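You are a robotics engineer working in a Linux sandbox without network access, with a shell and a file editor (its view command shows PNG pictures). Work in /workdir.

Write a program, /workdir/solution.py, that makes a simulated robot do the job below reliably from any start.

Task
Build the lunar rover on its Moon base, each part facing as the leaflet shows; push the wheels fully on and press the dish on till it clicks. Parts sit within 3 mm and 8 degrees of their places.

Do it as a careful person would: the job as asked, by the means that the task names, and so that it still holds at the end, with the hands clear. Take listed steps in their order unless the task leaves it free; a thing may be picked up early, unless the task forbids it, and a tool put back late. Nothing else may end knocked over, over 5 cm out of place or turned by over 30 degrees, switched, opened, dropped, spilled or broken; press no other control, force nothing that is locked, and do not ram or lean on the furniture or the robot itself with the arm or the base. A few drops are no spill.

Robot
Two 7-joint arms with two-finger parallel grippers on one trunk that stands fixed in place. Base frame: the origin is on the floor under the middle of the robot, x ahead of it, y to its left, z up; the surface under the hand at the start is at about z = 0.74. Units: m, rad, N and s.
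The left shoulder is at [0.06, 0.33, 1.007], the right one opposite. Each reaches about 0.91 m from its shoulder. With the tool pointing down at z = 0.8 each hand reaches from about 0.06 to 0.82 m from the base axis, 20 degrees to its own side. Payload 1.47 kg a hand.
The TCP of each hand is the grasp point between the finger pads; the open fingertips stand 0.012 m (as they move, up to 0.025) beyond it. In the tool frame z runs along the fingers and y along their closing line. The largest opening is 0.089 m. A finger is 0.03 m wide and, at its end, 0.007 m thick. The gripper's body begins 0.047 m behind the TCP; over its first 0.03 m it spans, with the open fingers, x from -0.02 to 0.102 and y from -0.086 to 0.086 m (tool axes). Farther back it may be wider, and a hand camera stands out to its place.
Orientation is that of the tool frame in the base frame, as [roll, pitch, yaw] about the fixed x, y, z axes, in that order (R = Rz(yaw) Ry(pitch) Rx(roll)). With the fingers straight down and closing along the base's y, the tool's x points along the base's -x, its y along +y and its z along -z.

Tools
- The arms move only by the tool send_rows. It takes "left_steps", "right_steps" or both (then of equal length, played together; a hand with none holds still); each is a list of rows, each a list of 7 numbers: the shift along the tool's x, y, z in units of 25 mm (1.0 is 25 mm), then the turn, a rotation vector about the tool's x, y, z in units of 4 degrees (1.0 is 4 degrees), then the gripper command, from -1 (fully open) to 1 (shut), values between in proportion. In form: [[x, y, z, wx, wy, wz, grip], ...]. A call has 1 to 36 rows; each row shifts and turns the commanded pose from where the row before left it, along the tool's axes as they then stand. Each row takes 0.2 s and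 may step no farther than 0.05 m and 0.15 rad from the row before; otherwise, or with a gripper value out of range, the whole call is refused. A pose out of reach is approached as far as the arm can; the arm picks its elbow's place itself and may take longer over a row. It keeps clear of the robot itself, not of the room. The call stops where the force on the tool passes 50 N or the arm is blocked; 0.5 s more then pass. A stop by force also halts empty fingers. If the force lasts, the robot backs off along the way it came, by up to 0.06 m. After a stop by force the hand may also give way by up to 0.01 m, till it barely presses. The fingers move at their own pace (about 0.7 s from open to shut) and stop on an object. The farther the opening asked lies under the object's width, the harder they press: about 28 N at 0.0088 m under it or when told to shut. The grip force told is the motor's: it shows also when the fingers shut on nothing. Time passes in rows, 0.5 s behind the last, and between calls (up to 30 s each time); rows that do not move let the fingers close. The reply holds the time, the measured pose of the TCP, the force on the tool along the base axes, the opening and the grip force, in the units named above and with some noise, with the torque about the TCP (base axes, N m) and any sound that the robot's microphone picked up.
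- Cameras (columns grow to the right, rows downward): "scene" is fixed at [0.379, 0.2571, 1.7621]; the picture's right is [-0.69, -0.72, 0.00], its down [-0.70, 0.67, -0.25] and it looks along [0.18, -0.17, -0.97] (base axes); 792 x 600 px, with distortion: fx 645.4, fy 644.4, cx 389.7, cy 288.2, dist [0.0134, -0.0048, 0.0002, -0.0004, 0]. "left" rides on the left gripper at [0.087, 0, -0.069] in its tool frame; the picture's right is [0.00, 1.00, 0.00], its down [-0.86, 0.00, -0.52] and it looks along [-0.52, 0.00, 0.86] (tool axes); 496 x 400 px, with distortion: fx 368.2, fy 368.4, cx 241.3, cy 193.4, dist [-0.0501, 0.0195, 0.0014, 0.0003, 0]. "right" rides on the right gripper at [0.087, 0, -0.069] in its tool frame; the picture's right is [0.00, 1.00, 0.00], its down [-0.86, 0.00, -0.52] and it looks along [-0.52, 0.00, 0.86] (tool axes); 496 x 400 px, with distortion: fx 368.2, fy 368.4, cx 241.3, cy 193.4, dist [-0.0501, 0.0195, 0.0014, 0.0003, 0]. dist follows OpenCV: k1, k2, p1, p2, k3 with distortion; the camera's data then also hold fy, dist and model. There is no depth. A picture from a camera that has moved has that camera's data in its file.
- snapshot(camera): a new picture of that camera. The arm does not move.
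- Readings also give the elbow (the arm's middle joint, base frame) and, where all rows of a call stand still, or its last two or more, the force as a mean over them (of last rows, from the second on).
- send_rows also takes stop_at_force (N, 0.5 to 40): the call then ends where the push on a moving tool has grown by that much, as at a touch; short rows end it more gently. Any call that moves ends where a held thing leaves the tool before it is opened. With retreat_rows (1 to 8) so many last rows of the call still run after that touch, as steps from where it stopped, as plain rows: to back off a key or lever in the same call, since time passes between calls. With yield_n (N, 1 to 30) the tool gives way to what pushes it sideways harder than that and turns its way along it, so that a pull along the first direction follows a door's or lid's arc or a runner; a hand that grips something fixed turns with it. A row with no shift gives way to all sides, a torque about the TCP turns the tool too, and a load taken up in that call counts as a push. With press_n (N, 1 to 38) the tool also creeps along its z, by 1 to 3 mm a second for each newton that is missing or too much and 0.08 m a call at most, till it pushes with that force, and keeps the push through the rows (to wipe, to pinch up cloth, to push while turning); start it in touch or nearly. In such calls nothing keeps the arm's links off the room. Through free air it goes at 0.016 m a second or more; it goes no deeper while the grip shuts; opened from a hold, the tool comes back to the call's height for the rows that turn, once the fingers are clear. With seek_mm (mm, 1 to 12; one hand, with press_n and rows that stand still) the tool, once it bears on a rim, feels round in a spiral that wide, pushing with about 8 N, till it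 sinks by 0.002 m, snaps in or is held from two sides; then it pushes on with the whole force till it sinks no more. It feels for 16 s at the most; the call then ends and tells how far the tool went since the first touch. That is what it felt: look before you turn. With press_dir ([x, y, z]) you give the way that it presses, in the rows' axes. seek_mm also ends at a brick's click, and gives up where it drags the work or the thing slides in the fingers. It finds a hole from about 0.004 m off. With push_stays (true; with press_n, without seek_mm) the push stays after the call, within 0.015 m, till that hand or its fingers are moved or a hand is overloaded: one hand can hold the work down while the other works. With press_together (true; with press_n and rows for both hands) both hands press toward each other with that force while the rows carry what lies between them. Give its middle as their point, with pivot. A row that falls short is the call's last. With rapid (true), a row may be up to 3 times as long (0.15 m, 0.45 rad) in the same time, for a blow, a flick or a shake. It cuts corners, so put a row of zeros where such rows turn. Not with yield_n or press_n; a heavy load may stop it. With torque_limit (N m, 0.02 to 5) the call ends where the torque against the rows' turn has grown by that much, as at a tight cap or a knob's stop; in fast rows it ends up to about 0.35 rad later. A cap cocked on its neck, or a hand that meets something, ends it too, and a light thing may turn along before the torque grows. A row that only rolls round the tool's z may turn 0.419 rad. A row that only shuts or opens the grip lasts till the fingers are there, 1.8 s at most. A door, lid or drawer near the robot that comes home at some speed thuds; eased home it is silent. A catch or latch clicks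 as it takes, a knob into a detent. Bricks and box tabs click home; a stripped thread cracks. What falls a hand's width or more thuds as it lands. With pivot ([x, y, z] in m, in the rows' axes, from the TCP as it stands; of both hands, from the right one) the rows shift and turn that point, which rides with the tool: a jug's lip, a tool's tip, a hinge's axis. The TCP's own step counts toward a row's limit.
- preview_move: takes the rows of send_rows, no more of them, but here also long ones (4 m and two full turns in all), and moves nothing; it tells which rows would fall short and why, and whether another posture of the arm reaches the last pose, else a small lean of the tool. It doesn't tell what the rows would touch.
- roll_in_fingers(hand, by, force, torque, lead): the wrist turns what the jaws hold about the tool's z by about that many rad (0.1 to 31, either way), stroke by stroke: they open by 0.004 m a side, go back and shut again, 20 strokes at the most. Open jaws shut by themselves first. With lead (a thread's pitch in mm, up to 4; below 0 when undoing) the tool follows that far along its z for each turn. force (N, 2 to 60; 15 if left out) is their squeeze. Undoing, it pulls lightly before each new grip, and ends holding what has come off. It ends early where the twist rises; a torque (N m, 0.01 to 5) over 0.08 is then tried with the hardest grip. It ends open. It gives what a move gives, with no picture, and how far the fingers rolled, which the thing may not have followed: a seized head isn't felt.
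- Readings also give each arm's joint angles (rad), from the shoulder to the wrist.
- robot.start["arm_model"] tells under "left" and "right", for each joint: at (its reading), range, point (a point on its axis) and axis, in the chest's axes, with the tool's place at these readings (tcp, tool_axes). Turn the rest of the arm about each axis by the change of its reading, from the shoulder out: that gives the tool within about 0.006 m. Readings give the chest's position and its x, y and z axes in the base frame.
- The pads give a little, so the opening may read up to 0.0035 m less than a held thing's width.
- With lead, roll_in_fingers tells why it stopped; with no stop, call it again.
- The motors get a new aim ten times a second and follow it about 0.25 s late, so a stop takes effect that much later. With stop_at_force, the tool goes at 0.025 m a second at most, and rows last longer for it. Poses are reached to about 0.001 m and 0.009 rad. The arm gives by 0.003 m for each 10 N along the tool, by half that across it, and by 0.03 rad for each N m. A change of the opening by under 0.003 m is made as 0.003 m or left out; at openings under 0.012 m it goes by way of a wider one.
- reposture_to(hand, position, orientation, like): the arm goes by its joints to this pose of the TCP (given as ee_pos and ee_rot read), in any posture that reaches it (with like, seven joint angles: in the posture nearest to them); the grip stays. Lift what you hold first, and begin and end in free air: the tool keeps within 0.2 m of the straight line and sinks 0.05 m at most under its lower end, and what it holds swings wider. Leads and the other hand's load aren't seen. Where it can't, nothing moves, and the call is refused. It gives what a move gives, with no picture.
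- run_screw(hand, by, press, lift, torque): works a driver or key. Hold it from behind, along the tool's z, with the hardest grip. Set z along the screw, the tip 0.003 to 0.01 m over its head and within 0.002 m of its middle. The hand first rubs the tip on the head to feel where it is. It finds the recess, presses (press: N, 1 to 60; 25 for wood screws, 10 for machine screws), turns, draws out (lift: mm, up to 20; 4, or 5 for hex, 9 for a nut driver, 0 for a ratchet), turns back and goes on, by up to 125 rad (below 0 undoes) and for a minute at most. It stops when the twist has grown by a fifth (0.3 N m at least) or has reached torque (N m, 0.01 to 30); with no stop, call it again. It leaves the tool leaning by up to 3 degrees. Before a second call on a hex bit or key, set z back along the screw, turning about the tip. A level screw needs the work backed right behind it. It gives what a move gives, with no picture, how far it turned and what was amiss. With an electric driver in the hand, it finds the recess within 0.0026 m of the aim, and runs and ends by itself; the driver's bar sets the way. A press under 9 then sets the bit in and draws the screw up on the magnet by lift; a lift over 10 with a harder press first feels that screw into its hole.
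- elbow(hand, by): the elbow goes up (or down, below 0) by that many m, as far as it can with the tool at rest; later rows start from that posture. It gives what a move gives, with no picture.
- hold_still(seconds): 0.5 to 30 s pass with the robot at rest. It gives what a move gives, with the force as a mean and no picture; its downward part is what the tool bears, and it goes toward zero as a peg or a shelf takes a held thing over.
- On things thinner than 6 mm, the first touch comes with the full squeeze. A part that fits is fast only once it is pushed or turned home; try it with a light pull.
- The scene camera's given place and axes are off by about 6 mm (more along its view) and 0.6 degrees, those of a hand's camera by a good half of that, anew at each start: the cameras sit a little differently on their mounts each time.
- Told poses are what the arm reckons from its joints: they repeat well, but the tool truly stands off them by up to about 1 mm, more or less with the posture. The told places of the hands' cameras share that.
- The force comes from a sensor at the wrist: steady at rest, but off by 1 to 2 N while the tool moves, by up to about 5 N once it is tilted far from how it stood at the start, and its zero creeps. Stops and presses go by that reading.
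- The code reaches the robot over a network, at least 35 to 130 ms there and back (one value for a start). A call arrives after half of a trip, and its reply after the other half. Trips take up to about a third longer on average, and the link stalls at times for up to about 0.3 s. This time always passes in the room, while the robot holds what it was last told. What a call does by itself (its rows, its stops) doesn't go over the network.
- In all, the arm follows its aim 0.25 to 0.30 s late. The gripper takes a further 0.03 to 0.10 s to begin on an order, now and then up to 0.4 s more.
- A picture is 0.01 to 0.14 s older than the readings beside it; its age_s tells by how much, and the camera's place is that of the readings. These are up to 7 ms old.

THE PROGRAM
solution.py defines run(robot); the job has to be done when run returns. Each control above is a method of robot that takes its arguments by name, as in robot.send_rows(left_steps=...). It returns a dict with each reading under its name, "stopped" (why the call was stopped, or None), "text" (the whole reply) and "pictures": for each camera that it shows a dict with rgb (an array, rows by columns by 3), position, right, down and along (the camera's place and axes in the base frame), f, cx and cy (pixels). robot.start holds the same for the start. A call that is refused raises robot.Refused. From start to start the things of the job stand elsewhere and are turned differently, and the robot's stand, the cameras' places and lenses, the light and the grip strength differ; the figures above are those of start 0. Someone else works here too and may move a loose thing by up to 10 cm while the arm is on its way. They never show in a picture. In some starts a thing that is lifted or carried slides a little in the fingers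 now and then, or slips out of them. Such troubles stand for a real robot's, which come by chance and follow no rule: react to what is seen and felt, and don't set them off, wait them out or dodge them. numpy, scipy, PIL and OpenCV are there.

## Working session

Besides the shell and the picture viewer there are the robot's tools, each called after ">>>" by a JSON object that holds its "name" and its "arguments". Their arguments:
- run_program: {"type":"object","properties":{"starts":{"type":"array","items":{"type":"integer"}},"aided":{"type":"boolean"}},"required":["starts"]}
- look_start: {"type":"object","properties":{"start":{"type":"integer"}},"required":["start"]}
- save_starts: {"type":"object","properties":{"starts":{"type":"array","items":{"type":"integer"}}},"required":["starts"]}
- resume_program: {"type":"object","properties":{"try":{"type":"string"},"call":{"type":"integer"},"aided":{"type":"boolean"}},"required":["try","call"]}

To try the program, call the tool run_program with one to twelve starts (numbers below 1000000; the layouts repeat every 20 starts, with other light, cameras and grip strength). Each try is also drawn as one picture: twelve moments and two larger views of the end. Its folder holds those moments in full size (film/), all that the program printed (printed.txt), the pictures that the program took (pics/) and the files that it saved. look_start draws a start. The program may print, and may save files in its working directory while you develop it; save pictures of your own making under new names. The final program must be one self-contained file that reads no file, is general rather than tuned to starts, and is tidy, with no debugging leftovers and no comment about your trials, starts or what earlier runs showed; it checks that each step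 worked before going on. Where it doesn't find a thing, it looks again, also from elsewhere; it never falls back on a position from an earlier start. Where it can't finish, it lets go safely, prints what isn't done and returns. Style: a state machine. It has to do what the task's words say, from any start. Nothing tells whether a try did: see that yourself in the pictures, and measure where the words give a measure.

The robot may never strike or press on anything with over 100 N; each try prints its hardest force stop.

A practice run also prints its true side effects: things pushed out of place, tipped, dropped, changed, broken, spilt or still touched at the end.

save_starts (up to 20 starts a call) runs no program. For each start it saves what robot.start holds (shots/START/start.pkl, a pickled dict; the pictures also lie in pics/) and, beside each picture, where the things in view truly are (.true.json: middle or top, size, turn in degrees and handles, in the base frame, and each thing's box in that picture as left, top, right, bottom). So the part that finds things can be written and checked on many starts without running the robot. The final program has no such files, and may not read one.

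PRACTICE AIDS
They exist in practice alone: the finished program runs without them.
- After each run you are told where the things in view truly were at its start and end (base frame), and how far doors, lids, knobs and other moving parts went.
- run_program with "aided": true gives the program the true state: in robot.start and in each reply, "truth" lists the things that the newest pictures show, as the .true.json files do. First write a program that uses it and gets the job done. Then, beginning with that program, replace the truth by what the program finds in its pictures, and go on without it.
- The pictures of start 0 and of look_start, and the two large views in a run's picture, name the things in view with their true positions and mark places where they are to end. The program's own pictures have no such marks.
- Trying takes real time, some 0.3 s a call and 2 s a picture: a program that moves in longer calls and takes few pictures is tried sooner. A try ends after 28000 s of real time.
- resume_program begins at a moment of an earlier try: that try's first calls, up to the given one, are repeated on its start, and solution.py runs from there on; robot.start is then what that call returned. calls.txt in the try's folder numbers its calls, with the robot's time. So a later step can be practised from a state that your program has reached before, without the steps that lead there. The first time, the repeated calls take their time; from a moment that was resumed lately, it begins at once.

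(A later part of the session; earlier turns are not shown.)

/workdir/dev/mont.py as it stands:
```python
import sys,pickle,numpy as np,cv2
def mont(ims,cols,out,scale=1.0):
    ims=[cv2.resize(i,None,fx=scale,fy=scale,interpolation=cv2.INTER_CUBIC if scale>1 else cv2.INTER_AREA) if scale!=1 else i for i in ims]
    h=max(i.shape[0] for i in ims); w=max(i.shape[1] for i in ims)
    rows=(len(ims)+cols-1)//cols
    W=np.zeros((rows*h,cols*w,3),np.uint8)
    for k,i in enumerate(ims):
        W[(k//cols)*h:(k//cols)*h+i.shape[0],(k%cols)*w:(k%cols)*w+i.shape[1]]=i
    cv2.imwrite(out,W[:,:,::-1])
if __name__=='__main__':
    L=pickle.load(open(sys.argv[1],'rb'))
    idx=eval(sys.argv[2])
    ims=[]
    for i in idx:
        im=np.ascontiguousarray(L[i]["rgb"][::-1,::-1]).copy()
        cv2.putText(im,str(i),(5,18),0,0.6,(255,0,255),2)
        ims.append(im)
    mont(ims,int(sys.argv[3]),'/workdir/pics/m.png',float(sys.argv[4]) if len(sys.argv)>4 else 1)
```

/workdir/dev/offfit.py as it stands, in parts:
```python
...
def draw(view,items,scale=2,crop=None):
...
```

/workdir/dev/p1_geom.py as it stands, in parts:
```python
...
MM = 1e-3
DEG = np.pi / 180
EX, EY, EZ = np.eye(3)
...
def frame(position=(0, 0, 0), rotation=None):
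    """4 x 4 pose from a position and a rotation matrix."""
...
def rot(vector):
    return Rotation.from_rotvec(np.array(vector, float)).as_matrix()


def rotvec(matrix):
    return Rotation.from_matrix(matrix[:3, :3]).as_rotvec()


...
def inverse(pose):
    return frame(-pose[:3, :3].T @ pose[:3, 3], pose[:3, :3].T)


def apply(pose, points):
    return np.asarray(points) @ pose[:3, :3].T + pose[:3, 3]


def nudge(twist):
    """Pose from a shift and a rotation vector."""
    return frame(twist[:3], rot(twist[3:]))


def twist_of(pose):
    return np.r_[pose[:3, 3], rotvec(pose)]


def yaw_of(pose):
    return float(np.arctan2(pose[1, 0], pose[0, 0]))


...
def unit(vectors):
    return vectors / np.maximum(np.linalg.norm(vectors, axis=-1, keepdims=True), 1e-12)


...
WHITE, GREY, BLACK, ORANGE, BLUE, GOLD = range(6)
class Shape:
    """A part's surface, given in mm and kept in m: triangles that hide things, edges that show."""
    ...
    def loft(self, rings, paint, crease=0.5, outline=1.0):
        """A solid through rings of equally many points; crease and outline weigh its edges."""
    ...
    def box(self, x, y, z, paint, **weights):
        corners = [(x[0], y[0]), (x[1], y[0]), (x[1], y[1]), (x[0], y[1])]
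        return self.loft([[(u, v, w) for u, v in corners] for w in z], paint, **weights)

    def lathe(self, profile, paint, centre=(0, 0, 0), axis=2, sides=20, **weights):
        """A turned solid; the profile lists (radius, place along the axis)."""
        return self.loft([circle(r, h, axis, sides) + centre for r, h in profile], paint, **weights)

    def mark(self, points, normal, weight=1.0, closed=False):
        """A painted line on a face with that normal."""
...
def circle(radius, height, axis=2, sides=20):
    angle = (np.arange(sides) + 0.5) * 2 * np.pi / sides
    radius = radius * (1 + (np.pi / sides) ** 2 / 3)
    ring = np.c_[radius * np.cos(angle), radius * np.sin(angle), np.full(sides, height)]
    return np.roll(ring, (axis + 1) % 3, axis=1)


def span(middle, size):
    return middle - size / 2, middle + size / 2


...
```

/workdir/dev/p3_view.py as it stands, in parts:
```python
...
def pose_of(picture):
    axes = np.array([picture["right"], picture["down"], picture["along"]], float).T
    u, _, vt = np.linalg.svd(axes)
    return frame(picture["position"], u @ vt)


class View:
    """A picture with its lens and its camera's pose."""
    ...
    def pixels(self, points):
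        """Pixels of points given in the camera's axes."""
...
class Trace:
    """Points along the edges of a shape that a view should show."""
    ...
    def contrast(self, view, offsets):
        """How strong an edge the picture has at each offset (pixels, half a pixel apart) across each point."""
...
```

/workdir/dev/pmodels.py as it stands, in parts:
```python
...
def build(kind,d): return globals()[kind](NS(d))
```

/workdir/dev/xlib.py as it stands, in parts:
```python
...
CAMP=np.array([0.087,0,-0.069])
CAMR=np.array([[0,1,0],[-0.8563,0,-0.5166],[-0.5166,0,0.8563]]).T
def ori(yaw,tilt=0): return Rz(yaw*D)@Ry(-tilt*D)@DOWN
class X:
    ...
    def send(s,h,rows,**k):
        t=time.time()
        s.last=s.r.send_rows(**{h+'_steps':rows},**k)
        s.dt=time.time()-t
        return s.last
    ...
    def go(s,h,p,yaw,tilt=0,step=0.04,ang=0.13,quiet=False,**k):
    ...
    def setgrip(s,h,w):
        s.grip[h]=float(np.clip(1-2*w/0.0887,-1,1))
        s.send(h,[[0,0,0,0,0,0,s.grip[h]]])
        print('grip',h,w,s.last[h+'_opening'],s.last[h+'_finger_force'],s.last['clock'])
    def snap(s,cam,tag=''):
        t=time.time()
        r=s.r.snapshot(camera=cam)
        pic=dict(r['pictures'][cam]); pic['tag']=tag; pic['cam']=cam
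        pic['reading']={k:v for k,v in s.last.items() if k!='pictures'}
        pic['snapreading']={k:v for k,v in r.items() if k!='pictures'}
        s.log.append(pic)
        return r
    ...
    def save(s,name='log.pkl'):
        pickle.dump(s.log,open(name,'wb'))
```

>>> {"name": "run_program", "arguments": {"starts": [12]}}

```text
start 12: the program ran to its end; ended at 112 s after 84 calls; force stops 0; side effects: rv chassis is still touched; picture: runs/004_start12/film.png
truly, at the start (base frame, m): moon base middle [0.505, 0.021, 0.756], turned 57.0 degrees; rover chassis middle [0.537, 0.319, 0.77], turned -90.0 degrees; rover wheel middle [0.445, -0.19, 0.77], turned -114.0 degrees; orange fender middle [0.535, -0.193, 0.758], turned -90.0 degrees; rover wheel middle [0.445, -0.24, 0.77], turned -114.0 degrees; orange fender middle [0.535, -0.266, 0.758], turned -90.0 degrees; rover wheel middle [0.445, -0.29, 0.77], turned -114.0 degrees; orange fender middle [0.63, -0.193, 0.758], turned -90.0 degrees; rover wheel middle [0.445, -0.34, 0.77], turned -114.0 degrees; orange fender middle [0.63, -0.266, 0.758], turned -90.0 degrees; blue rover seat middle [0.525, 0.207, 0.767], turned -90.0 degrees; blue rover seat middle [0.59, 0.207, 0.767], turned -90.0 degrees; black console middle [0.465, 0.21, 0.764], turned -90.0 degrees; gold camera middle [0.654, 0.207, 0.763], turned -90.0 degrees; antenna mast middle [0.64, -0.343, 0.777], turned -90.0 degrees; gold dish antenna middle [0.573, -0.342, 0.761], turned -19.0 degrees
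truly, at the end (base frame, m): moon base middle [0.505, 0.021, 0.756], turned 57.0 degrees; rover chassis middle [0.511, 0.017, 0.782], turned 57.0 degrees; rover wheel middle [0.445, -0.19, 0.77], turned -114.0 degrees; orange fender middle [0.535, -0.193, 0.758], turned -90.0 degrees; rover wheel middle [0.445, -0.24, 0.77], turned -114.0 degrees; orange fender middle [0.535, -0.266, 0.758], turned -90.0 degrees; rover wheel middle [0.445, -0.29, 0.77], turned -114.0 degrees; orange fender middle [0.63, -0.193, 0.758], turned -90.0 degrees; rover wheel middle [0.445, -0.34, 0.77], turned -114.0 degrees; orange fender middle [0.63, -0.266, 0.758], turned -90.0 degrees; blue rover seat middle [0.525, 0.207, 0.767], turned -90.0 degrees; blue rover seat middle [0.59, 0.207, 0.767], turned -90.0 degrees; black console middle [0.465, 0.21, 0.764], turned -90.0 degrees; gold camera middle [0.654, 0.207, 0.763], turned -90.0 degrees; antenna mast middle [0.64, -0.343, 0.777], turned -90.0 degrees; gold dish antenna middle [0.573, -0.342, 0.761], turned -19.0 degrees
 err [-0.1 -0.1  0.4] [-0.1  0.1  0.1] F [0.2, 0.1, -1.0] t 69.4 None j7 -2.674
go right [ 0.45 -0.25  1.  ] -270 0 err [0.5 0.1 1.5] [-0.2 -0.   0.1] F [0.1, 0.0, -0.1] t 79.1 None j7 1.77
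go right [ 0.45 -0.25  1.  ] -270 0 err [ 0.3  0.2 -1.3] [ 0.1 -0.4 -0.1] F [0.0, -0.2, -0.5] t 86.3 None j7 1.773
go right [ 0.45 -0.3   1.  ] -270 0 err [ 1.2 -0.4  0. ] [ 0.2 -0.1 -0.1] F [0.2, 0.0, 0.1] t 92.4 None j7 1.66
go right [ 0.45 -0.3   1.  ] -10 0 err [ 0.9  0.1 -1. ] [-0.   0.  -0.4] F [0.4, -0.1, -0.1] t 100.0 None j7 -2.691
go left [0.5094 0.0168 0.86  ] 146.9 0 err [0.2 0.3 0.7] [-0.2 -0.   0.2] F [-0.1, 0.3, -0.8] t 104.6 None j7 0.136
go left [0.5094 0.0168 0.812 ] 146.9 0 err [ 0.4 -0.8  0.2] [ 0.3  0.2 -0.3] F [0.0, 0.2, -0.9] t 106.8 None j7 0.178
over [0.5099, 0.0162, 0.8125] [-3.136, -0.002, -0.573] F [0.4, 0.2, -0.8] T [-0.03, 0.06, 0.01] o 0.0847 27.8 None 107.8
go left [0.5094 0.0168 0.78  ] 146.9 0 err [0.2 0.7 8.6] [ 0.2  0.1 -0. ] F [1.0, 0.5, -0.1] t 110.6 stopped in row 11 (left hand): the force on the tool changed by as much as was asked; the commanded pose now lies on the row's line, as far along as the tool got j7 0.183
in [0.5096, 0.0175, 0.7886] [-3.138, -0.002, -0.577] F [1.0, 0.5, -0.1] T [-0.01, 0.0, 0.03] o 0.0847 28.0 stopped in row 11 (left hand): the force on the tool changed by as much as was asked; the commanded pose now lies on the row's line, as far along as the tool got 110.6
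clock: 110.6
left_ee_pos: [0.5096, 0.0175, 0.7886]
left_ee_rot: [-3.138, -0.002, -0.577]
left_wrist_force: [1.0, 0.5, -0.1]
left_wrist_torque: [-0.01, 0.0, 0.03]
left_opening: 0.0847
left_finger_force: 28.0
left_joint angles: [0.33, 0.517, 0.3, 1.916, -0.223, 0.738, 0.183]
left_elbow: [0.233, 0.254, 1.2369]
right_ee_pos: [0.4508, -0.2998, 0.9993]
right_ee_rot: [-3.139, 0.0, 2.97]
right_wrist_force: [0.3, -0.1, 0.0]
right_wrist_torque: [0.02, 0.04, 0.01]
right_opening: 0.0888
right_finger_force: 0.1
right_joint angles: [0.827, -0.363, -0.661, 2.229, -0.236, 1.215, -2.69]
right_elbow: [0.0391, -0.4002, 1.2961]
left joints allow a turn about the tool's z of: [3.665, -3.665]
chest position: [-0.0, -0.0001, 1.0069]
chest axes: [[1.0, 0.0, 0.0], [0.0, 1.0, 0.0], [0.0, 0.0, 1.0]]
stopped in row 11 (left hand): the force on the tool changed by as much as was asked; the commanded pose now lies on the row's line, as far along as the tool got
in [0.5096, 0.0176, 0.7886] [-3.14, -0.002, -0.577] F [-0.2, 0.7, 0.5] T [-0.03, -0.04, 0.01] o 0.0847 27.5 None 111.8
```

```bash
cd /workdir; grep -E "^(touch|    |down|shut|up|grip)" runs/004_start12/printed.txt | cut -c1-150; python3 dev/mont.py runs/004_start12/log.pkl "[0,3,6,8,11,12,13,15,16]" 3 1.0
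```

```text
grip left 0.0887 0.0888 0.2 6.7
touch [0.7203, 0.0592, 0.7524] [-3.138, -0.003, -2.62] F [-0.3, 0.1, 0.5] T [0.02, 0.0, 0.01] o 0.0888 0.1 stopped in row 14 (left hand): the force on
    [0.7204, 0.0592, 0.7524] [-3.138, -0.003, -2.62] F [0.0, 0.1, 0.2] T [-0.01, 0.01, 0.0] o 0.0888 0.1 None 12.2
grip left 0.075 0.0749 0.0 14.1
touch [0.7196, 0.06, 0.7573] [-3.138, 0.005, -2.62] F [-0.1, 0.5, 1.0] T [0.01, 0.04, 0.0] o 0.0751 0.3 stopped in row 7 (left hand): the force on the
    [0.7197, 0.0599, 0.7574] [-3.136, 0.005, -2.62] F [-0.1, 0.3, 0.5] T [-0.01, 0.02, 0.0] o 0.0751 0.1 None 18.2
grip left 0.06 0.06 0.0 20.2
touch [0.7201, 0.0598, 0.7611] [3.138, -0.002, -2.62] F [0.6, -0.3, 0.5] T [0.03, 0.01, 0.0] o 0.06 0.2 stopped in row 5 (left hand): the force on the
    [0.72, 0.0598, 0.7611] [3.138, -0.002, -2.62] F [0.2, 0.1, 0.2] T [-0.02, -0.01, 0.01] o 0.06 0.1 None 24.1
grip left 0.045 0.0449 0.0 25.9
touch [0.7204, 0.0603, 0.7635] [3.138, -0.002, -2.62] F [0.2, 0.4, 0.7] T [-0.03, -0.01, 0.0] o 0.0449 0.0 stopped in row 5 (left hand): the force on 
    [0.7203, 0.0602, 0.7635] [3.138, -0.002, -2.62] F [-0.2, 0.3, 0.4] T [-0.02, -0.06, 0.0] o 0.0449 0.2 None 29.6
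grip left 0.03 0.03 0.2 31.6
touch [0.72, 0.0606, 0.7648] [3.138, 0.005, -2.62] F [-0.6, 0.3, 0.8] T [-0.03, -0.02, -0.01] o 0.03 0.0 stopped in row 5 (left hand): the force on th
    [0.72, 0.0606, 0.7648] [3.138, 0.005, -2.62] F [-0.2, 0.3, 0.5] T [-0.03, 0.01, 0.0] o 0.03 0.1 None 35.4
grip left 0.015 0.0149 0.1 37.6
touch [0.7197, 0.0596, 0.7651] [-3.136, -0.003, -2.611] F [-0.1, 0.1, 0.6] T [0.03, 0.01, 0.01] o 0.0149 0.1 stopped in row 5 (left hand): the force o
    [0.7198, 0.0595, 0.7651] [-3.136, -0.003, -2.611] F [0.2, 0.0, 0.1] T [0.01, 0.03, 0.01] o 0.0149 0.0 None 41.4
grip left 0.0 0.0 22.5 43.4
touch [0.7194, 0.0603, 0.7641] [-3.137, -0.004, -2.62] F [0.1, 0.2, 0.7] T [-0.02, -0.05, 0.0] o 0.0 22.6 stopped in row 5 (left hand): the force on t
    [0.7194, 0.0603, 0.7641] [-3.137, -0.004, -2.62] F [0.2, 0.2, 0.3] T [0.0, 0.01, 0.01] o 0.0 22.8 None 47.2
grip left 0.0887 0.0888 0.1 49.4
down [0.5386, 0.3182, 0.7764] [3.14, -0.003, -3.135] F [-0.2, 0.0, 0.0] T [0.0, -0.03, 0.0] o 0.0888 0.1 None 61.6
grip left 0.0 0.0847 27.7 63.2
shut [0.5387, 0.3182, 0.7767] [3.142, -0.004, -3.136] F [0.1, 0.1, 0.4] T [-0.02, 0.02, 0.0] o 0.0847 27.6 None 64.3
up [0.5387, 0.3181, 0.8493] [3.137, 0.003, 3.14] F [0.1, 0.1, -1.0] T [-0.01, 0.02, 0.0] o 0.0847 27.5 None 66.9
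```

View /workdir/pics/m.png

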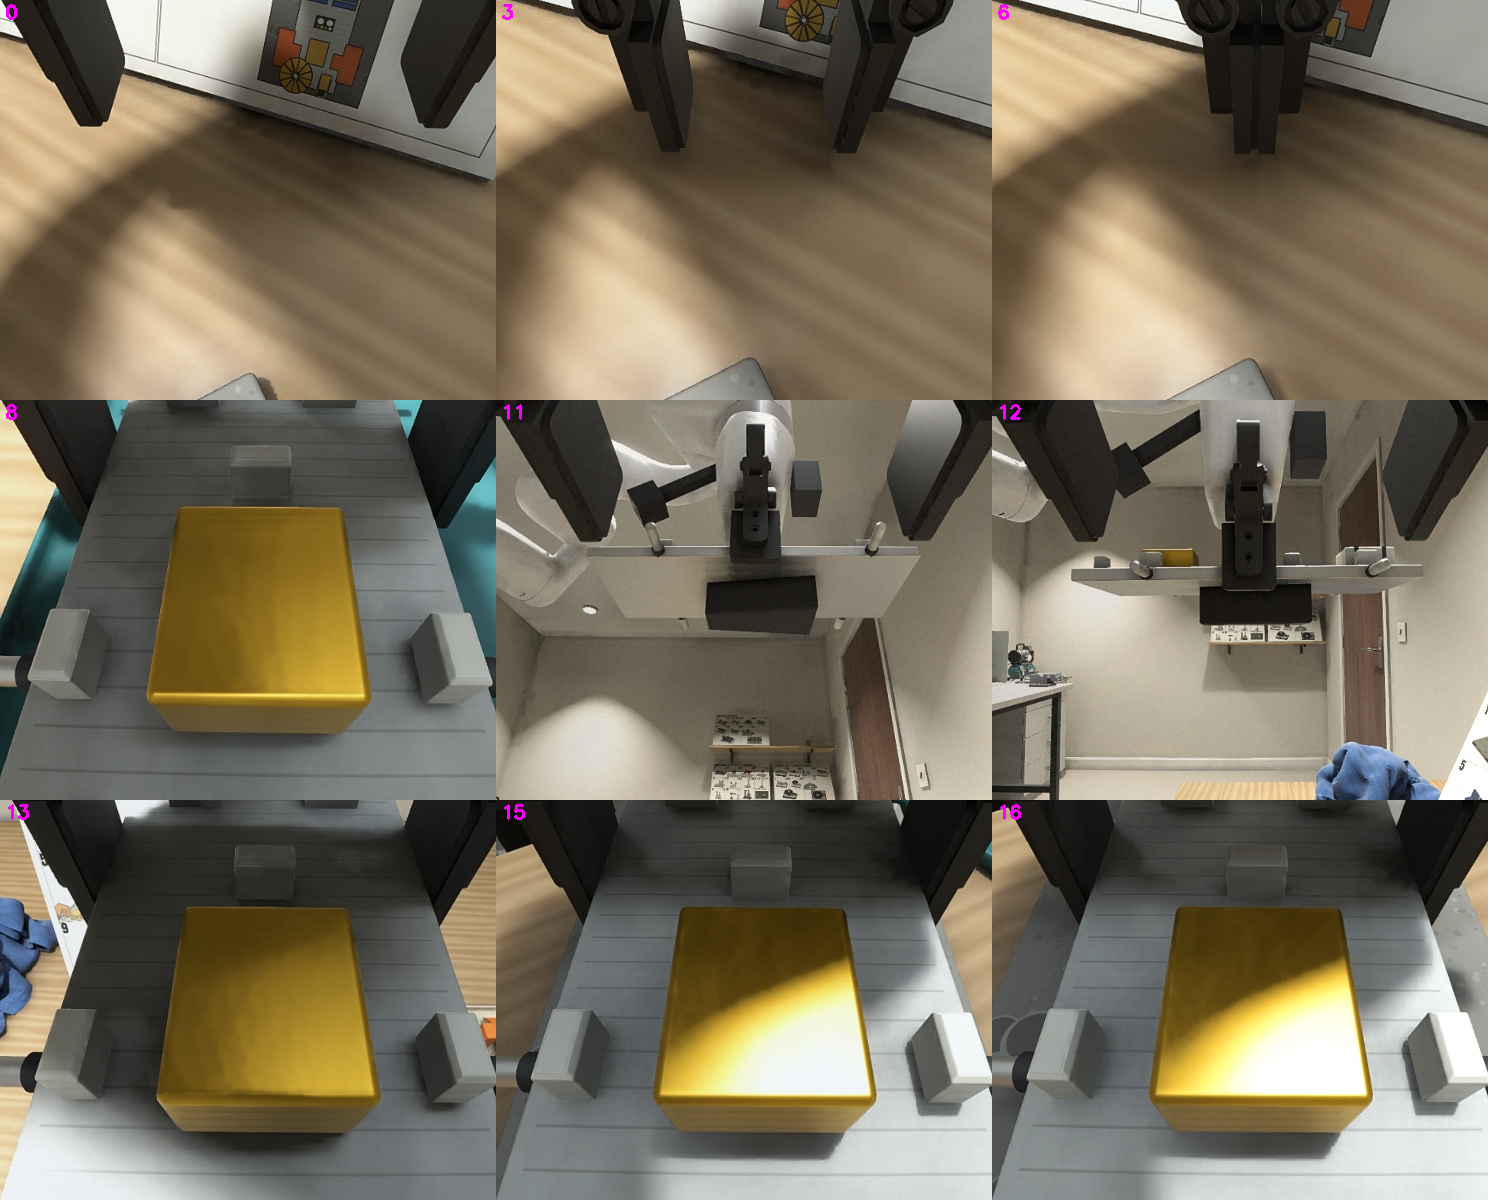

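```bash
cd /workdir/dev
cat > p2_models.py <<'EOF'
# ---------------------------------------------------------------- the kit
# Every part has its origin under the middle of its socket; +y is the rover's rear.

def trapezoid(front_half, rear_half, front, rear, z):
    return [(-front_half, front, z), (front_half, front, z), (rear_half, rear, z), (-rear_half, rear, z)]


def base_shape():
    shape = Shape().box((-84.9, 84.9), (-124.5, 124.5), (0, 15), GREY, crease=1.0)
    shape.loft([trapezoid(16.8, 27.1, -45.8, 40.1, 15), trapezoid(16.8, 27.1, -45.8, 40.1, 31.3),
                trapezoid(13.8, 23.1, -42.4, 36.6, 31.3), trapezoid(12.4, 21.7, -41, 35.2, 29.9),
                trapezoid(12.4, 21.7, -41, 35.2, 15)], BLACK)
    for x, y, radius in ((-66.9, 97.4, 9.7), (-18.6, 86.1, 6.6), (-18.2, 61.8, 7.5), (-34.4, 44.4, 8.6),
                         (47.2, 75.2, 9.5), (-53.2, 7.3, 6), (37.7, -52.7, 4.6), (-60.6, -90, 5.7),
                         (16.8, -106.4, 9.4)):
        shape.mark(circle(radius, 15, 2, 12) + (x, y, 0), EZ, 0.5, closed=True)
    return shape


def chassis_shape():
    shape = Shape().box((-42.4, 42.4), (-114.9, 99.9), (26.4, 33.7), WHITE)
    shape.loft([trapezoid(11.5, 20.5, -40, 34, z) for z in (0, 26.4)], BLACK, crease=0, outline=0.1)
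    stud, faint = (33.7, 44), {"crease": 0.4, "outline": 0.4}
    for side in (-1, 1):
        for y in (-68, 68):
            shape.lathe([(3, side * 46.2), (3, side * 65.6), (2, side * 66.6)], GREY, (0, y, 30), 0, 12, crease=0)
            shape.lathe([(3.9, side * 42.4), (3.9, side * 46.2)], BLACK, (0, y, 30), 0, 12)
            shape.box(span(side * 33, 6.8), span(y, 12.8), stud, WHITE, **faint)
        shape.box(span(side * 21, 15.8), span(22, 9.8), stud, WHITE, **faint)
    shape.box(span(0, 13.8), span(-20, 6.8), stud, WHITE, **faint)
    shape.box(span(24, 7.9), span(-103, 7.9), stud, WHITE, **faint)
    shape.lathe([(4.4, stud[0]), (4.4, stud[1])], WHITE, (-24, -103, 0), 2, 12, **faint)
    shape.box(span(0, 29.2), (-79.7, -44.6), (33.7, 51.7), GOLD)
    shape.box(span(0, 29.7), (60.3, 93.7), (33.7, 51.6), WHITE, **faint)
    for y in (66.1, 69.1, 85.1, 88.1):
        shape.mark([(-15, y, 51.9), (15, y, 51.9)], EZ)
    return shape


def wheel_shape():
    shape = Shape().lathe([(18.4, -5), (18.4, -8.6), (24.5, -8.6), (26.8, -6.6), (26.8, 6.6), (24.5, 8.6),
                           (18.4, 8.6), (18.4, 5)], BLACK, axis=0, sides=36, crease=0)
    shape.lathe([(7, -8.1), (7, 8.1)], GREY, axis=0, sides=16, crease=0.2, outline=0.2)
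    for side in (-1, 1):
        shape.mark(circle(18.4, side * 8.6, 0, 24), side * EX, closed=True)
        shape.mark(circle(3.1, side * 8.1, 0, 12), side * EX, closed=True)
    return shape


def fender_shape():
    shape = Shape().box(span(0, 14.7), span(0, 21.8), (0, 28.3), ORANGE)
    section = ((7.2, 29.7), (33, 29.7), (33, 32.5), (7.2, 32.5))
    return shape.loft([[(x, r * np.sin(a), r * np.cos(a) - 4.2) for x, r in section]
                       for a in np.linspace(-59.4, 59.4, 17) * DEG], ORANGE, crease=0.2)


def seat_shape():
    shape = Shape().box(span(0, 30), span(0, 26), (0, 12), GREY, crease=0.3, outline=0.4)
    shape.box(span(0, 33.5), (-16.5, 16.8), (12, 16.3), BLUE, crease=0.3)
    shape.box(span(0, 33.3), (11.5, 16.9), (16.3, 45), BLUE, crease=0.3)
    for y in (-9.75, -7.45, 1.25, 3.55):
        shape.mark([(-16.7, y, 16.5), (16.7, y, 16.5)], EZ)
    for z in (25.15, 27.45, 35.05, 37.35):
        shape.mark([(-16.7, 11.2, z), (16.7, 11.2, z)], -EY, 0.5)
        shape.mark([(-16.7, 17.2, z), (16.7, 17.2, z)], EY, 0.5)
    return shape


def console_shape():
    shape = Shape().box(span(0, 23.7), span(0, 15.8), (0, 22.5), BLACK, crease=0.1)
    shape.box(span(0, 27.5), span(0, 15.6), (22.5, 41), BLACK, crease=0.2)
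    for x in (-7, 7):
        shape.mark(circle(4.4, 41, 2, 12) + (x, 2.4, 0), EZ, closed=True)
        shape.mark(circle(4.7, 7.8, 1, 12) + (x, 0, 34.2), EY, closed=True)
    return shape


def camera_shape():
    shape = Shape().box(span(0, 17.9), span(0, 17.9), (0, 11.6), GREY)
    shape.box(span(0, 8.5), span(0, 8), (11.6, 22.4), GREY, crease=0.2, outline=0.5)
    shape.box(span(0, 15.4), (-9.7, 13.7), (22.4, 37.4), GOLD)
    return shape.lathe([(5.6, -9.7), (5.6, -20.7)], BLACK, (0, 0, 29.9), 1, 16, crease=0.2)


def mast_shape():
    shape = Shape().lathe([(9.5, 0), (9.5, 12), (5.9, 12), (5.9, 55), (8, 55), (8, 58), (4, 58), (4, 65.2)], WHITE)
    for z in (34.3, 38):
        ring = circle(6.1, z, 2, 16)
        shape.mark(ring, unit((ring + np.roll(ring, -1, 0)) * (1, 1, 0)), 1.5, closed=True)
    return shape


def dish_shape():
    shape = Shape().lathe([(8.9, 0), (8.9, 11)], GREY)
    shape.lathe([(8.9, 11), (17.4, 12), (27, 18.1), (27, 20.8), (17.4, 14.5), (6, 11.9)], GOLD, sides=36, crease=0.3)
    return shape.lathe([(6, 11.9), (6, 32.6)], GREY)


def finger_reach(opening):
    """How far the fingertips stand beyond the TCP."""
    return np.sqrt(0.055 ** 2 - ((opening - 0.0183) / 2) ** 2) - 0.030


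def fingers_shape(opening):
    """Both fingers in the tool's axes, a little larger than they are."""
    tip, inner = finger_reach(opening) / MM, opening / 2 / MM
    shape = Shape()
    for side in (-1, 1):
        shape.box((-16, 16), (side * (inner - 0.3), side * (inner + 8)), (tip - 42, tip + 1), BLACK)
        shape.box((-11, 11), (side * (inner + 1), side * (inner + 18)), (tip - 75, tip - 14), BLACK)
    return shape


SHAPES = {"base": base_shape(), "chassis": chassis_shape(), "wheel": wheel_shape(), "fender": fender_shape(),
          "seat": seat_shape(), "console": console_shape(), "camera": camera_shape(), "mast": mast_shape(),
          "dish": dish_shape()}
EOF
cat > p4_fit.py <<'EOF'
# ---------------------------------------------------------------- fitting shapes to pictures

def blockers_in(view, others):
    """The triangles of the fingers and of other things (shape, pose), in the camera's axes."""
    to_camera = inverse(view.pose)
    return np.concatenate([view.blockers] + [apply(to_camera @ pose, shape.tris) for shape, pose in others])


def slopes(trace, local, view):
    """How each point of a trace moves across its edge: with the thing's twist, and with the camera's."""
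    seen = apply(local, trace.points)
    steps = view.pixels(seen[:, None] + 1e-5 * np.eye(3)) - trace.pixels[:, None]
    slope = np.einsum("nki,ni->nk", steps, trace.normal) / 1e-5
    own = slope @ local[:3, :3]
    return np.c_[own, np.cross(trace.points, own)], -np.c_[slope, np.cross(seen, slope)]


def match(trace, view, sigma):
    """The offset of the picture's edge from each point of a trace, and how much to trust it."""
    limit = max(2.0, np.ceil(2.5 * sigma))
    offsets = np.arange(-limit, limit + 0.01, 0.5)
    step, level = trace.contrast(view, offsets)
    strength = (step / (level + 40))[:, 1:-1]
    clear = strength ** 2 / (strength ** 2 + 0.08 ** 2)
    clear *= (step[:, 1:-1] >= step[:, :-2]) & (step[:, 1:-1] > step[:, 2:])
    best = np.argmax(clear * np.sqrt(strength) * np.exp(-0.5 * (offsets[1:-1] / sigma) ** 2), 1)
    rows = np.arange(len(best))
    before, peak, after = (step[rows, best + k] for k in range(3))
    offset = offsets[best + 1] + np.clip(0.25 * (before - after) / np.minimum(before - 2 * peak + after, -1e-6), -0.5, 0.5)
    return offset, clear[rows, best] * np.exp(-0.5 * (offset / sigma) ** 2)


def refine(shape, pose, views, slack, others=(), sigmas=(3, 2, 1.5, 1, 0.8)):
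    """Fits a shape's pose to the views' edges. slack: how far it may go (mm and degrees, own axes).

    Gives the pose and the share of the shape's edges that the pictures bear out.
    """
    stiffness = np.diag(1 / (np.array(slack, float) * np.repeat((MM, DEG), 3)) ** 2)
    blockers = [blockers_in(view, others) for view in views]
    start, support = pose, 0.0
    for sigma in sigmas:
        normal, pull = stiffness.copy(), -stiffness @ twist_of(inverse(start) @ pose)
        found = expected = 0.0
        for view, blocker in zip(views, blockers):
            local = inverse(view.pose) @ pose
            trace = Trace(shape, local, view, blocker)
            if len(trace.edge) < 8:
                continue
            offset, trust = match(trace, view, sigma)
            slope = slopes(trace, local, view)[0]
            weighted = slope.T * (trust * trace.weight) / max(sigma, 1.0) ** 2
            normal += weighted @ slope
            pull += weighted @ offset
            found += trust @ trace.weight
            expected += trace.weight.sum()
        pose = pose @ nudge(np.linalg.solve(normal, pull))
        support = found / (expected + 5)
    return pose, support
EOF
cat > t_fing.py <<'EOF'
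from offfit import *
exec(open('p2_models.py').read())
L=pickle.load(open('../runs/004_start12/log.pkl','rb'))
HE=pickle.load(open('fit12.pkl','rb'))[3]
MOUNT=frame([0.087,0,-0.069],rot(-EY*np.arctan2(.5166,.8563))@np.array([[0,1,0],[-1,0,0],[0,0,1.]]).T)
print(MOUNT)
ims=[]
for i in (0,3,6):
    v=View(L[i],nudge(HE['left'])); tool=v.told@inverse(MOUNT)
    print(tool[:3,3],L[i]['reading']['left_ee_pos'],(Rotation.from_euler('xyz',L[i]['reading']['left_ee_rot']).inv()*Rotation.from_matrix(tool[:3,:3])).as_rotvec())
    v.rgb=255*(v.rgb/255)**.5
    ims.append(draw(v,[(fingers_shape(L[i]['reading']['left_opening']),tool)],2)[:360])
mont(ims,1,'/workdir/pics/m.png')
EOF
python3 t_fing.py
```

```text
[[ 0.         -0.85624638 -0.51656765  0.087     ]
 [ 1.          0.          0.          0.        ]
 [ 0.         -0.51656765  0.85624638 -0.069     ]
 [ 0.          0.          0.          1.        ]]
[0.72194847 0.05761972 0.80075372] [0.7212, 0.0584, 0.8006] [ 0.00022418 -0.0001511  -0.00063601]
[0.72054031 0.05958714 0.77473571] [0.7199, 0.0604, 0.7745] [ 4.24484692e-04 -2.27656328e-03 -8.14113520e-05]
[0.72080941 0.0594864  0.77518337] [0.7201, 0.0601, 0.7751] [-0.00048259 -0.00168291  0.00045652]
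```

View /workdir/pics/m.png

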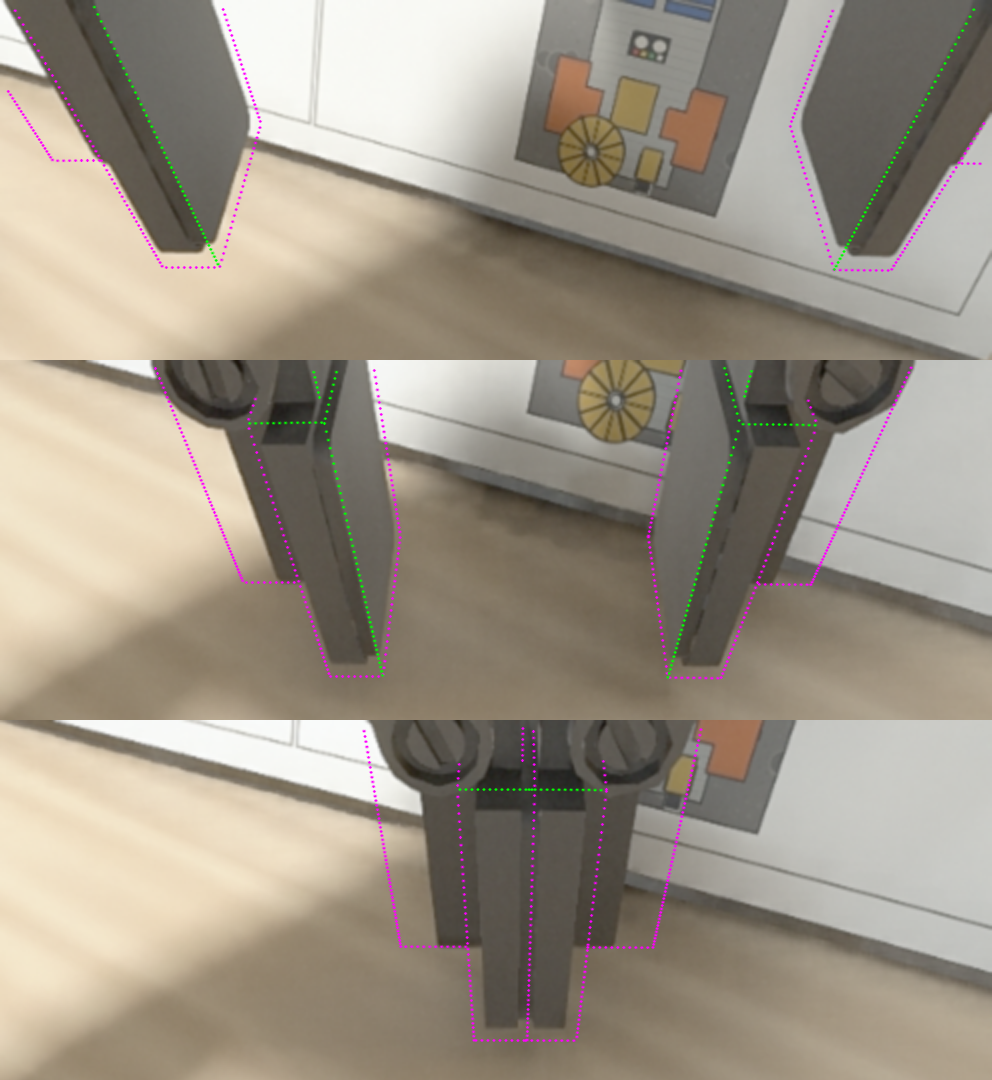

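```bash
cd /workdir/dev && python3 - <<'EOF'
from offfit import *
MOUNT=frame([0.087,0,-0.069],rot(-EY*np.arctan2(.5166,.8563))@np.array([[0,1,0],[-1,0,0],[0,0,1.]]).T)
def d(p,r,h):
    T=frame(r[h+'_ee_pos'],Rotation.from_euler('xyz',r[h+'_ee_rot']).as_matrix())
    C=pose_of(p); N=T@MOUNT
    return ((C[:3,3]-N[:3,3])*1e3).round(1),(rotvec(C[:3,:3]@N[:3,:3].T)*1e3).round(1),round(yaw_of(T)/DEG+180),T[:3,3].round(2)
L=pickle.load(open('../runs/004_start12/log.pkl','rb'))
for i in (0,1,2,6,7,8,9,10,13,14,15,16): print(i,*d(L[i],L[i]['reading'],'left'))
for i in range(8):
    s=pickle.load(open(f'../shots/{i}/start.pkl','rb'))
    print(i,*d(s['pictures']['left'],s,'left')[:2],*d(s['pictures']['right'],s,'right')[:2])
L=pickle.load(open('c12.pkl','rb'))
for h in ('left','right'):
    A=[];b=[]
    for p in L:
        if p['cam']!=h: continue
        r=p['reading'];R=Rotation.from_euler('xyz',r[h+'_ee_rot']).as_matrix()
        A.append(np.c_[np.eye(3),R]); b.append(d(p,r,h)[0])
    A=np.concatenate(A);b=np.concatenate(b);x=np.linalg.lstsq(A,b,rcond=None)[0]
    print(h,x.round(2),(A@x-b).std())
EOF
```

```text
0 [ 0.8 -0.8  0.1] [-0.1 -0.2  0.6] 30 [0.72 0.06 0.8 ]
1 [ 0.4 -0.9  0. ] [ 0.5 -1.1  0.5] 30 [0.72 0.06 0.77]
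2 [ 0.5 -0.8  0. ] [ 1.4 -1.  -0.1] 30 [0.72 0.06 0.78]
6 [ 0.6 -0.7 -0.1] [ 1.3 -1.2 -0.5] 30 [0.72 0.06 0.78]
7 [ 0.5 -1.1  0.1] [ 0.8 -0.7  0.6] 360 [0.54 0.32 0.82]
8 [ 0.6 -0.9 -0.1] [ 1.3 -0.1 -0.7] 0 [0.54 0.32 0.78]
9 [ 0.4 -1.1 -0.2] [ 2.1 -1.7  0.2] 0 [0.54 0.32 0.78]
10 [ 0.4 -1.   0.2] [ 1.3 -1.8 -1.4] 360 [0.54 0.32 0.85]
13 [ 0.6 -1.4  0.2] [ 1.9 -0.6  0.3] 360 [0.5  0.12 1.12]
14 [ 0.  -0.9  0.1] [ 1.8 -0.6  0.3] 147 [0.51 0.02 0.86]
15 [ 0.  -0.4  0.3] [0.5 0.1 0.6] 147 [0.51 0.02 0.81]
16 [-0.2 -0.9  0.1] [ 1.4 -0.6 -0.9] 147 [0.51 0.02 0.79]
0 [ 1.6 -0.8  0.2] [ 1.7  0.  -1.1] [-0.4  0.7  1.5] [ 2.7 -0.2 -1.4]
1 [-0.1 -1.   0. ] [ 1.5  0.3 -0. ] [0.9 1.  1.5] [ 0.7 -0.3 -0.5]
2 [-0.8  0.8  0.4] [0.6 0.9 0.9] [ 1.1 -0.7  1.7] [1.3 0.6 0.2]
3 [ 0.7 -0.7 -0.1] [-0.8  2.   1.6] [0.5 1.  1.1] [-0.5  1.5  1.9]
4 [-0.6  0.9  0.2] [ 0.7 -1.4 -0.2] [ 0.8 -0.9  1.4] [-0.4 -0.9  0.9]
5 [ 1.4  0.  -0.2] [ 0.7 -2.2 -0.3] [-0.1  0.5  1.4] [-0.5 -0.7 -1. ]
6 [ 0.1  1.  -0.1] [-1.1 -0.1  0.1] [ 0.4 -0.6  1.3] [-1.6 -0.4  0.4]
7 [0.4 0.8 0. ] [-0.7 -0.5  1.2] [ 0.  -0.8  1. ] [ 0.5  1.4 -0.6]
left [ 0.23 -1.19 -0.13 -0.33  0.15 -0.29] 0.33751714333653954
right [ 0.08  0.91  1.64 -0.19 -0.2   0.33] 0.3384579119613913
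```

```bash
cd /workdir/dev && cat > xhead.py <<'EOF'
MOUNT=frame([0.087,0,-0.069],rot(-EY*np.arctan2(.5166,.8563))@np.array([[0,1,0],[-1,0,0],[0,0,1.]]).T)
HE={'left':nudge(np.array([1.9,-2.7,2.4,-4.1,5.6,-4.7])*1e-3),'right':nudge(np.array([0.8,-0.1,-2.4,-2.6,6.8,3.4])*1e-3)}
class Y(X):
    def still(s,t=0.5):
        s.last=s.r.hold_still(seconds=t); return s.last
    def rep(s,tag,h):
        print(tag,s.last[h+'_ee_pos'],s.last[h+'_ee_rot'],'F',s.last[h+'_wrist_force'],'T',s.last[h+'_wrist_torque'],'o',s.last[h+'_opening'],s.last[h+'_finger_force'],(s.last['stopped'] or '')[:70],s.last['clock'],[(k,v) for k,v in s.last.items() if not k.startswith(('left','right','chest')) and k not in('stopped','text','clock','pictures','truth')])
    def see(s,h,tag=''):
        s.still(); s.snap(h,tag); v=View(s.log[-1],HE[h]); v.tool=v.told@inverse(MOUNT)
        v.blockers=apply(inverse(v.pose)@v.tool,fingers_shape(s.last[h+'_opening']).tris)
        return v
    def rel(s,h,d,w=(0,0,0),n=1,**k):
        p,R=s.pose(h)
        row=[float(v) for v in list(R.T@np.array(d)/n/0.025)+list(R.T@np.array(w)/n/(4*D))+[s.grip[h]]]
        s.send(h,[row]*n,**k)
def show(tag,T,q=None): print(tag,(T[:3,3]*1e3).round(2),(Rotation.from_matrix(T[:3,:3]).as_euler('xyz')/DEG).round(2),q and round(q,2))
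EOF
cat > e4.py <<'EOF'
def run(robot):
    x=Y(robot); x.yaw={'left':146.9,'right':-10}; x.grip['left']=1
    x.setgrip('left',0.0887)
    x.go('left',[0.5094,0.0168,0.88],146.9)
    B=np.array([0.5044,0.0201,0.78])
    for yaw,pitch,d in ((146.9,31,0.26),(237,31,0.24),(237,60,0.25),(300,31,0.3),(57,31,0.24),(57,60,0.25),(10,31,0.3)):
        R=ori(yaw,pitch-31.1); x.go('left',B-R@CAMR[:,2]*d-R@CAMP,yaw,pitch-31.1,quiet=True); x.see('left','rover')
    x.go('left',[0.45,0.35,1.0],20)
    for yaw,pitch,d in ((-33,31,0.26),(-123,31,0.24),(-213,31,0.3),(-303,31,0.24),(-213,55,0.3)):
        R=ori(yaw,pitch-31.1); x.go('right',B-R@CAMR[:,2]*d-R@CAMP,yaw,pitch-31.1,quiet=True); x.see('right','rover')
    x.go('right',[0.445,-0.19,0.88],-90)
    x.rep('after','right')
    for k in range(3): x.still(); x.rep('still','right')
    for k in range(3): x.rel('right',[0,0,0]); x.rep('zero','right')
    for k in range(6): x.rel('right',[0.0003,0,0]); x.rep('+.3x','right')
    for k in range(4): x.rel('right',[-0.0003,0,0]); x.rep('-.3x','right')
    for k in range(4): x.rel('right',[0,0,-0.005]); x.rep('-5z','right')
    for k in range(3): x.rel('right',[0,0,0],[0,0,0.003]); x.rep('yaw','right')
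    x.save()
EOF
cat p1_geom.py p2_models.py p3_view.py p4_fit.py xlib.py xhead.py e4.py > ../solution.py
```

```text
(no output)
```

>>> {"name": "resume_program", "arguments": {"try": "004_start12", "call": 84}}

```text
start 12: the program ran to its end; ended at 193 s after 63 calls; force stops 0; side effects: none; picture: runs/005_start12/film.png
truly, at the start (base frame, m): moon base middle [0.505, 0.021, 0.756], turned 57.0 degrees; rover chassis middle [0.537, 0.319, 0.77], turned -90.0 degrees; rover wheel middle [0.445, -0.19, 0.77], turned -114.0 degrees; orange fender middle [0.535, -0.193, 0.758], turned -90.0 degrees; rover wheel middle [0.445, -0.24, 0.77], turned -114.0 degrees; orange fender middle [0.535, -0.266, 0.758], turned -90.0 degrees; rover wheel middle [0.445, -0.29, 0.77], turned -114.0 degrees; orange fender middle [0.63, -0.193, 0.758], turned -90.0 degrees; rover wheel middle [0.445, -0.34, 0.77], turned -114.0 degrees; orange fender middle [0.63, -0.266, 0.758], turned -90.0 degrees; blue rover seat middle [0.525, 0.207, 0.767], turned -90.0 degrees; blue rover seat middle [0.59, 0.207, 0.767], turned -90.0 degrees; black console middle [0.465, 0.21, 0.764], turned -90.0 degrees; gold camera middle [0.654, 0.207, 0.763], turned -90.0 degrees; antenna mast middle [0.64, -0.343, 0.777], turned -90.0 degrees; gold dish antenna middle [0.573, -0.342, 0.761], turned -19.0 degrees
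truly, at the end (base frame, m): moon base middle [0.505, 0.021, 0.756], turned 57.0 degrees; rover chassis middle [0.511, 0.017, 0.782], turned 57.0 degrees; rover wheel middle [0.445, -0.19, 0.77], turned -114.0 degrees; orange fender middle [0.535, -0.193, 0.758], turned -90.0 degrees; rover wheel middle [0.445, -0.24, 0.77], turned -114.0 degrees; orange fender middle [0.535, -0.266, 0.758], turned -90.0 degrees; rover wheel middle [0.445, -0.29, 0.77], turned -114.0 degrees; orange fender middle [0.63, -0.193, 0.758], turned -90.0 degrees; rover wheel middle [0.445, -0.34, 0.77], turned -114.0 degrees; orange fender middle [0.63, -0.266, 0.758], turned -90.0 degrees; blue rover seat middle [0.525, 0.207, 0.767], turned -90.0 degrees; blue rover seat middle [0.59, 0.207, 0.767], turned -90.0 degrees; black console middle [0.465, 0.21, 0.764], turned -90.0 degrees; gold camera middle [0.654, 0.207, 0.763], turned -90.0 degrees; antenna mast middle [0.64, -0.343, 0.777], turned -90.0 degrees; gold dish antenna middle [0.573, -0.342, 0.761], turned -19.0 degrees
0.1888, 0.8808] [3.14, 0.007, 1.571] F [0.3, 0.1, -0.1] T [-0.01, 0.05, 0.01] o 0.0888 0.1  175.7 []
still [0.4449, -0.1888, 0.8808] [3.14, 0.007, 1.571] F [0.2, 0.1, -0.1] T [-0.01, 0.04, 0.01] o 0.0888 0.0  176.8 []
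zero [0.4449, -0.1888, 0.8808] [3.14, 0.007, 1.571] F [0.2, 0.2, 0.0] T [-0.02, 0.04, 0.01] o 0.0888 0.0  177.6 []
zero [0.4449, -0.1888, 0.8808] [3.14, 0.007, 1.571] F [0.2, 0.2, -0.1] T [-0.02, 0.03, 0.01] o 0.0888 0.1  178.4 []
zero [0.4449, -0.1888, 0.8808] [3.14, 0.007, 1.571] F [0.4, 0.1, 0.0] T [-0.02, 0.05, 0.0] o 0.0888 0.1  179.2 []
+.3x [0.4455, -0.1896, 0.8812] [3.14, 0.007, 1.571] F [0.2, 0.1, 0.0] T [0.0, 0.03, 0.01] o 0.0888 0.0  180.0 []
+.3x [0.4454, -0.1896, 0.8812] [3.14, 0.007, 1.571] F [0.2, 0.2, 0.0] T [-0.02, 0.03, 0.0] o 0.0888 0.0  180.8 []
+.3x [0.4454, -0.1896, 0.8812] [3.14, 0.007, 1.571] F [0.2, 0.2, 0.0] T [-0.03, 0.03, 0.0] o 0.0888 0.1  181.7 []
+.3x [0.4454, -0.1896, 0.8812] [3.14, 0.007, 1.571] F [0.1, 0.1, 0.1] T [-0.02, 0.02, 0.0] o 0.0888 0.0  182.5 []
+.3x [0.4464, -0.1894, 0.8813] [3.14, 0.007, 1.571] F [0.1, 0.0, 0.2] T [0.0, 0.01, 0.0] o 0.0888 0.1  183.3 []
+.3x [0.4464, -0.1894, 0.8813] [3.14, 0.007, 1.571] F [0.2, 0.1, 0.1] T [-0.01, 0.03, 0.01] o 0.0888 0.1  184.1 []
-.3x [0.4464, -0.1894, 0.8813] [3.14, 0.007, 1.571] F [0.1, -0.1, 0.1] T [0.01, 0.02, 0.0] o 0.0888 0.0  184.9 []
-.3x [0.4464, -0.1894, 0.8813] [3.14, 0.007, 1.571] F [0.0, 0.0, 0.0] T [0.0, 0.01, 0.01] o 0.0888 0.0  185.7 []
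-.3x [0.4455, -0.1896, 0.8813] [3.14, 0.007, 1.571] F [0.1, 0.2, -0.1] T [-0.02, 0.03, 0.0] o 0.0888 0.0  186.5 []
-.3x [0.4455, -0.1897, 0.8812] [3.14, 0.007, 1.571] F [0.2, 0.1, -0.1] T [-0.01, 0.04, 0.01] o 0.0888 0.0  187.3 []
-5z [0.4459, -0.1895, 0.8757] [3.14, 0.007, 1.571] F [0.2, 0.0, 0.1] T [-0.01, 0.04, 0.0] o 0.0888 0.1  188.2 []
-5z [0.4451, -0.1899, 0.871] [-3.142, 0.007, 1.569] F [0.2, 0.2, 0.1] T [-0.03, 0.03, 0.0] o 0.0888 0.1  189.0 []
-5z [0.4457, -0.1894, 0.8659] [3.14, 0.007, 1.571] F [0.4, -0.1, 0.0] T [0.02, 0.05, 0.01] o 0.0888 0.1  189.8 []
-5z [0.4453, -0.1897, 0.8607] [-3.142, 0.007, 1.571] F [0.3, 0.1, 0.1] T [-0.01, 0.05, 0.0] o 0.0888 0.0  190.6 []
yaw [0.4454, -0.1896, 0.8609] [3.14, 0.007, 1.571] F [0.3, 0.2, 0.0] T [-0.02, 0.03, 0.01] o 0.0888 0.1  191.4 []
yaw [0.4454, -0.1896, 0.8609] [3.14, 0.007, 1.571] F [0.2, 0.2, 0.1] T [-0.02, 0.04, 0.01] o 0.0888 0.0  192.2 []
yaw [0.4454, -0.1897, 0.8609] [-3.138, 0.0, 1.578] F [0.2, 0.2, 0.0] T [-0.03, 0.03, 0.0] o 0.0888 0.0  193.1 []
```

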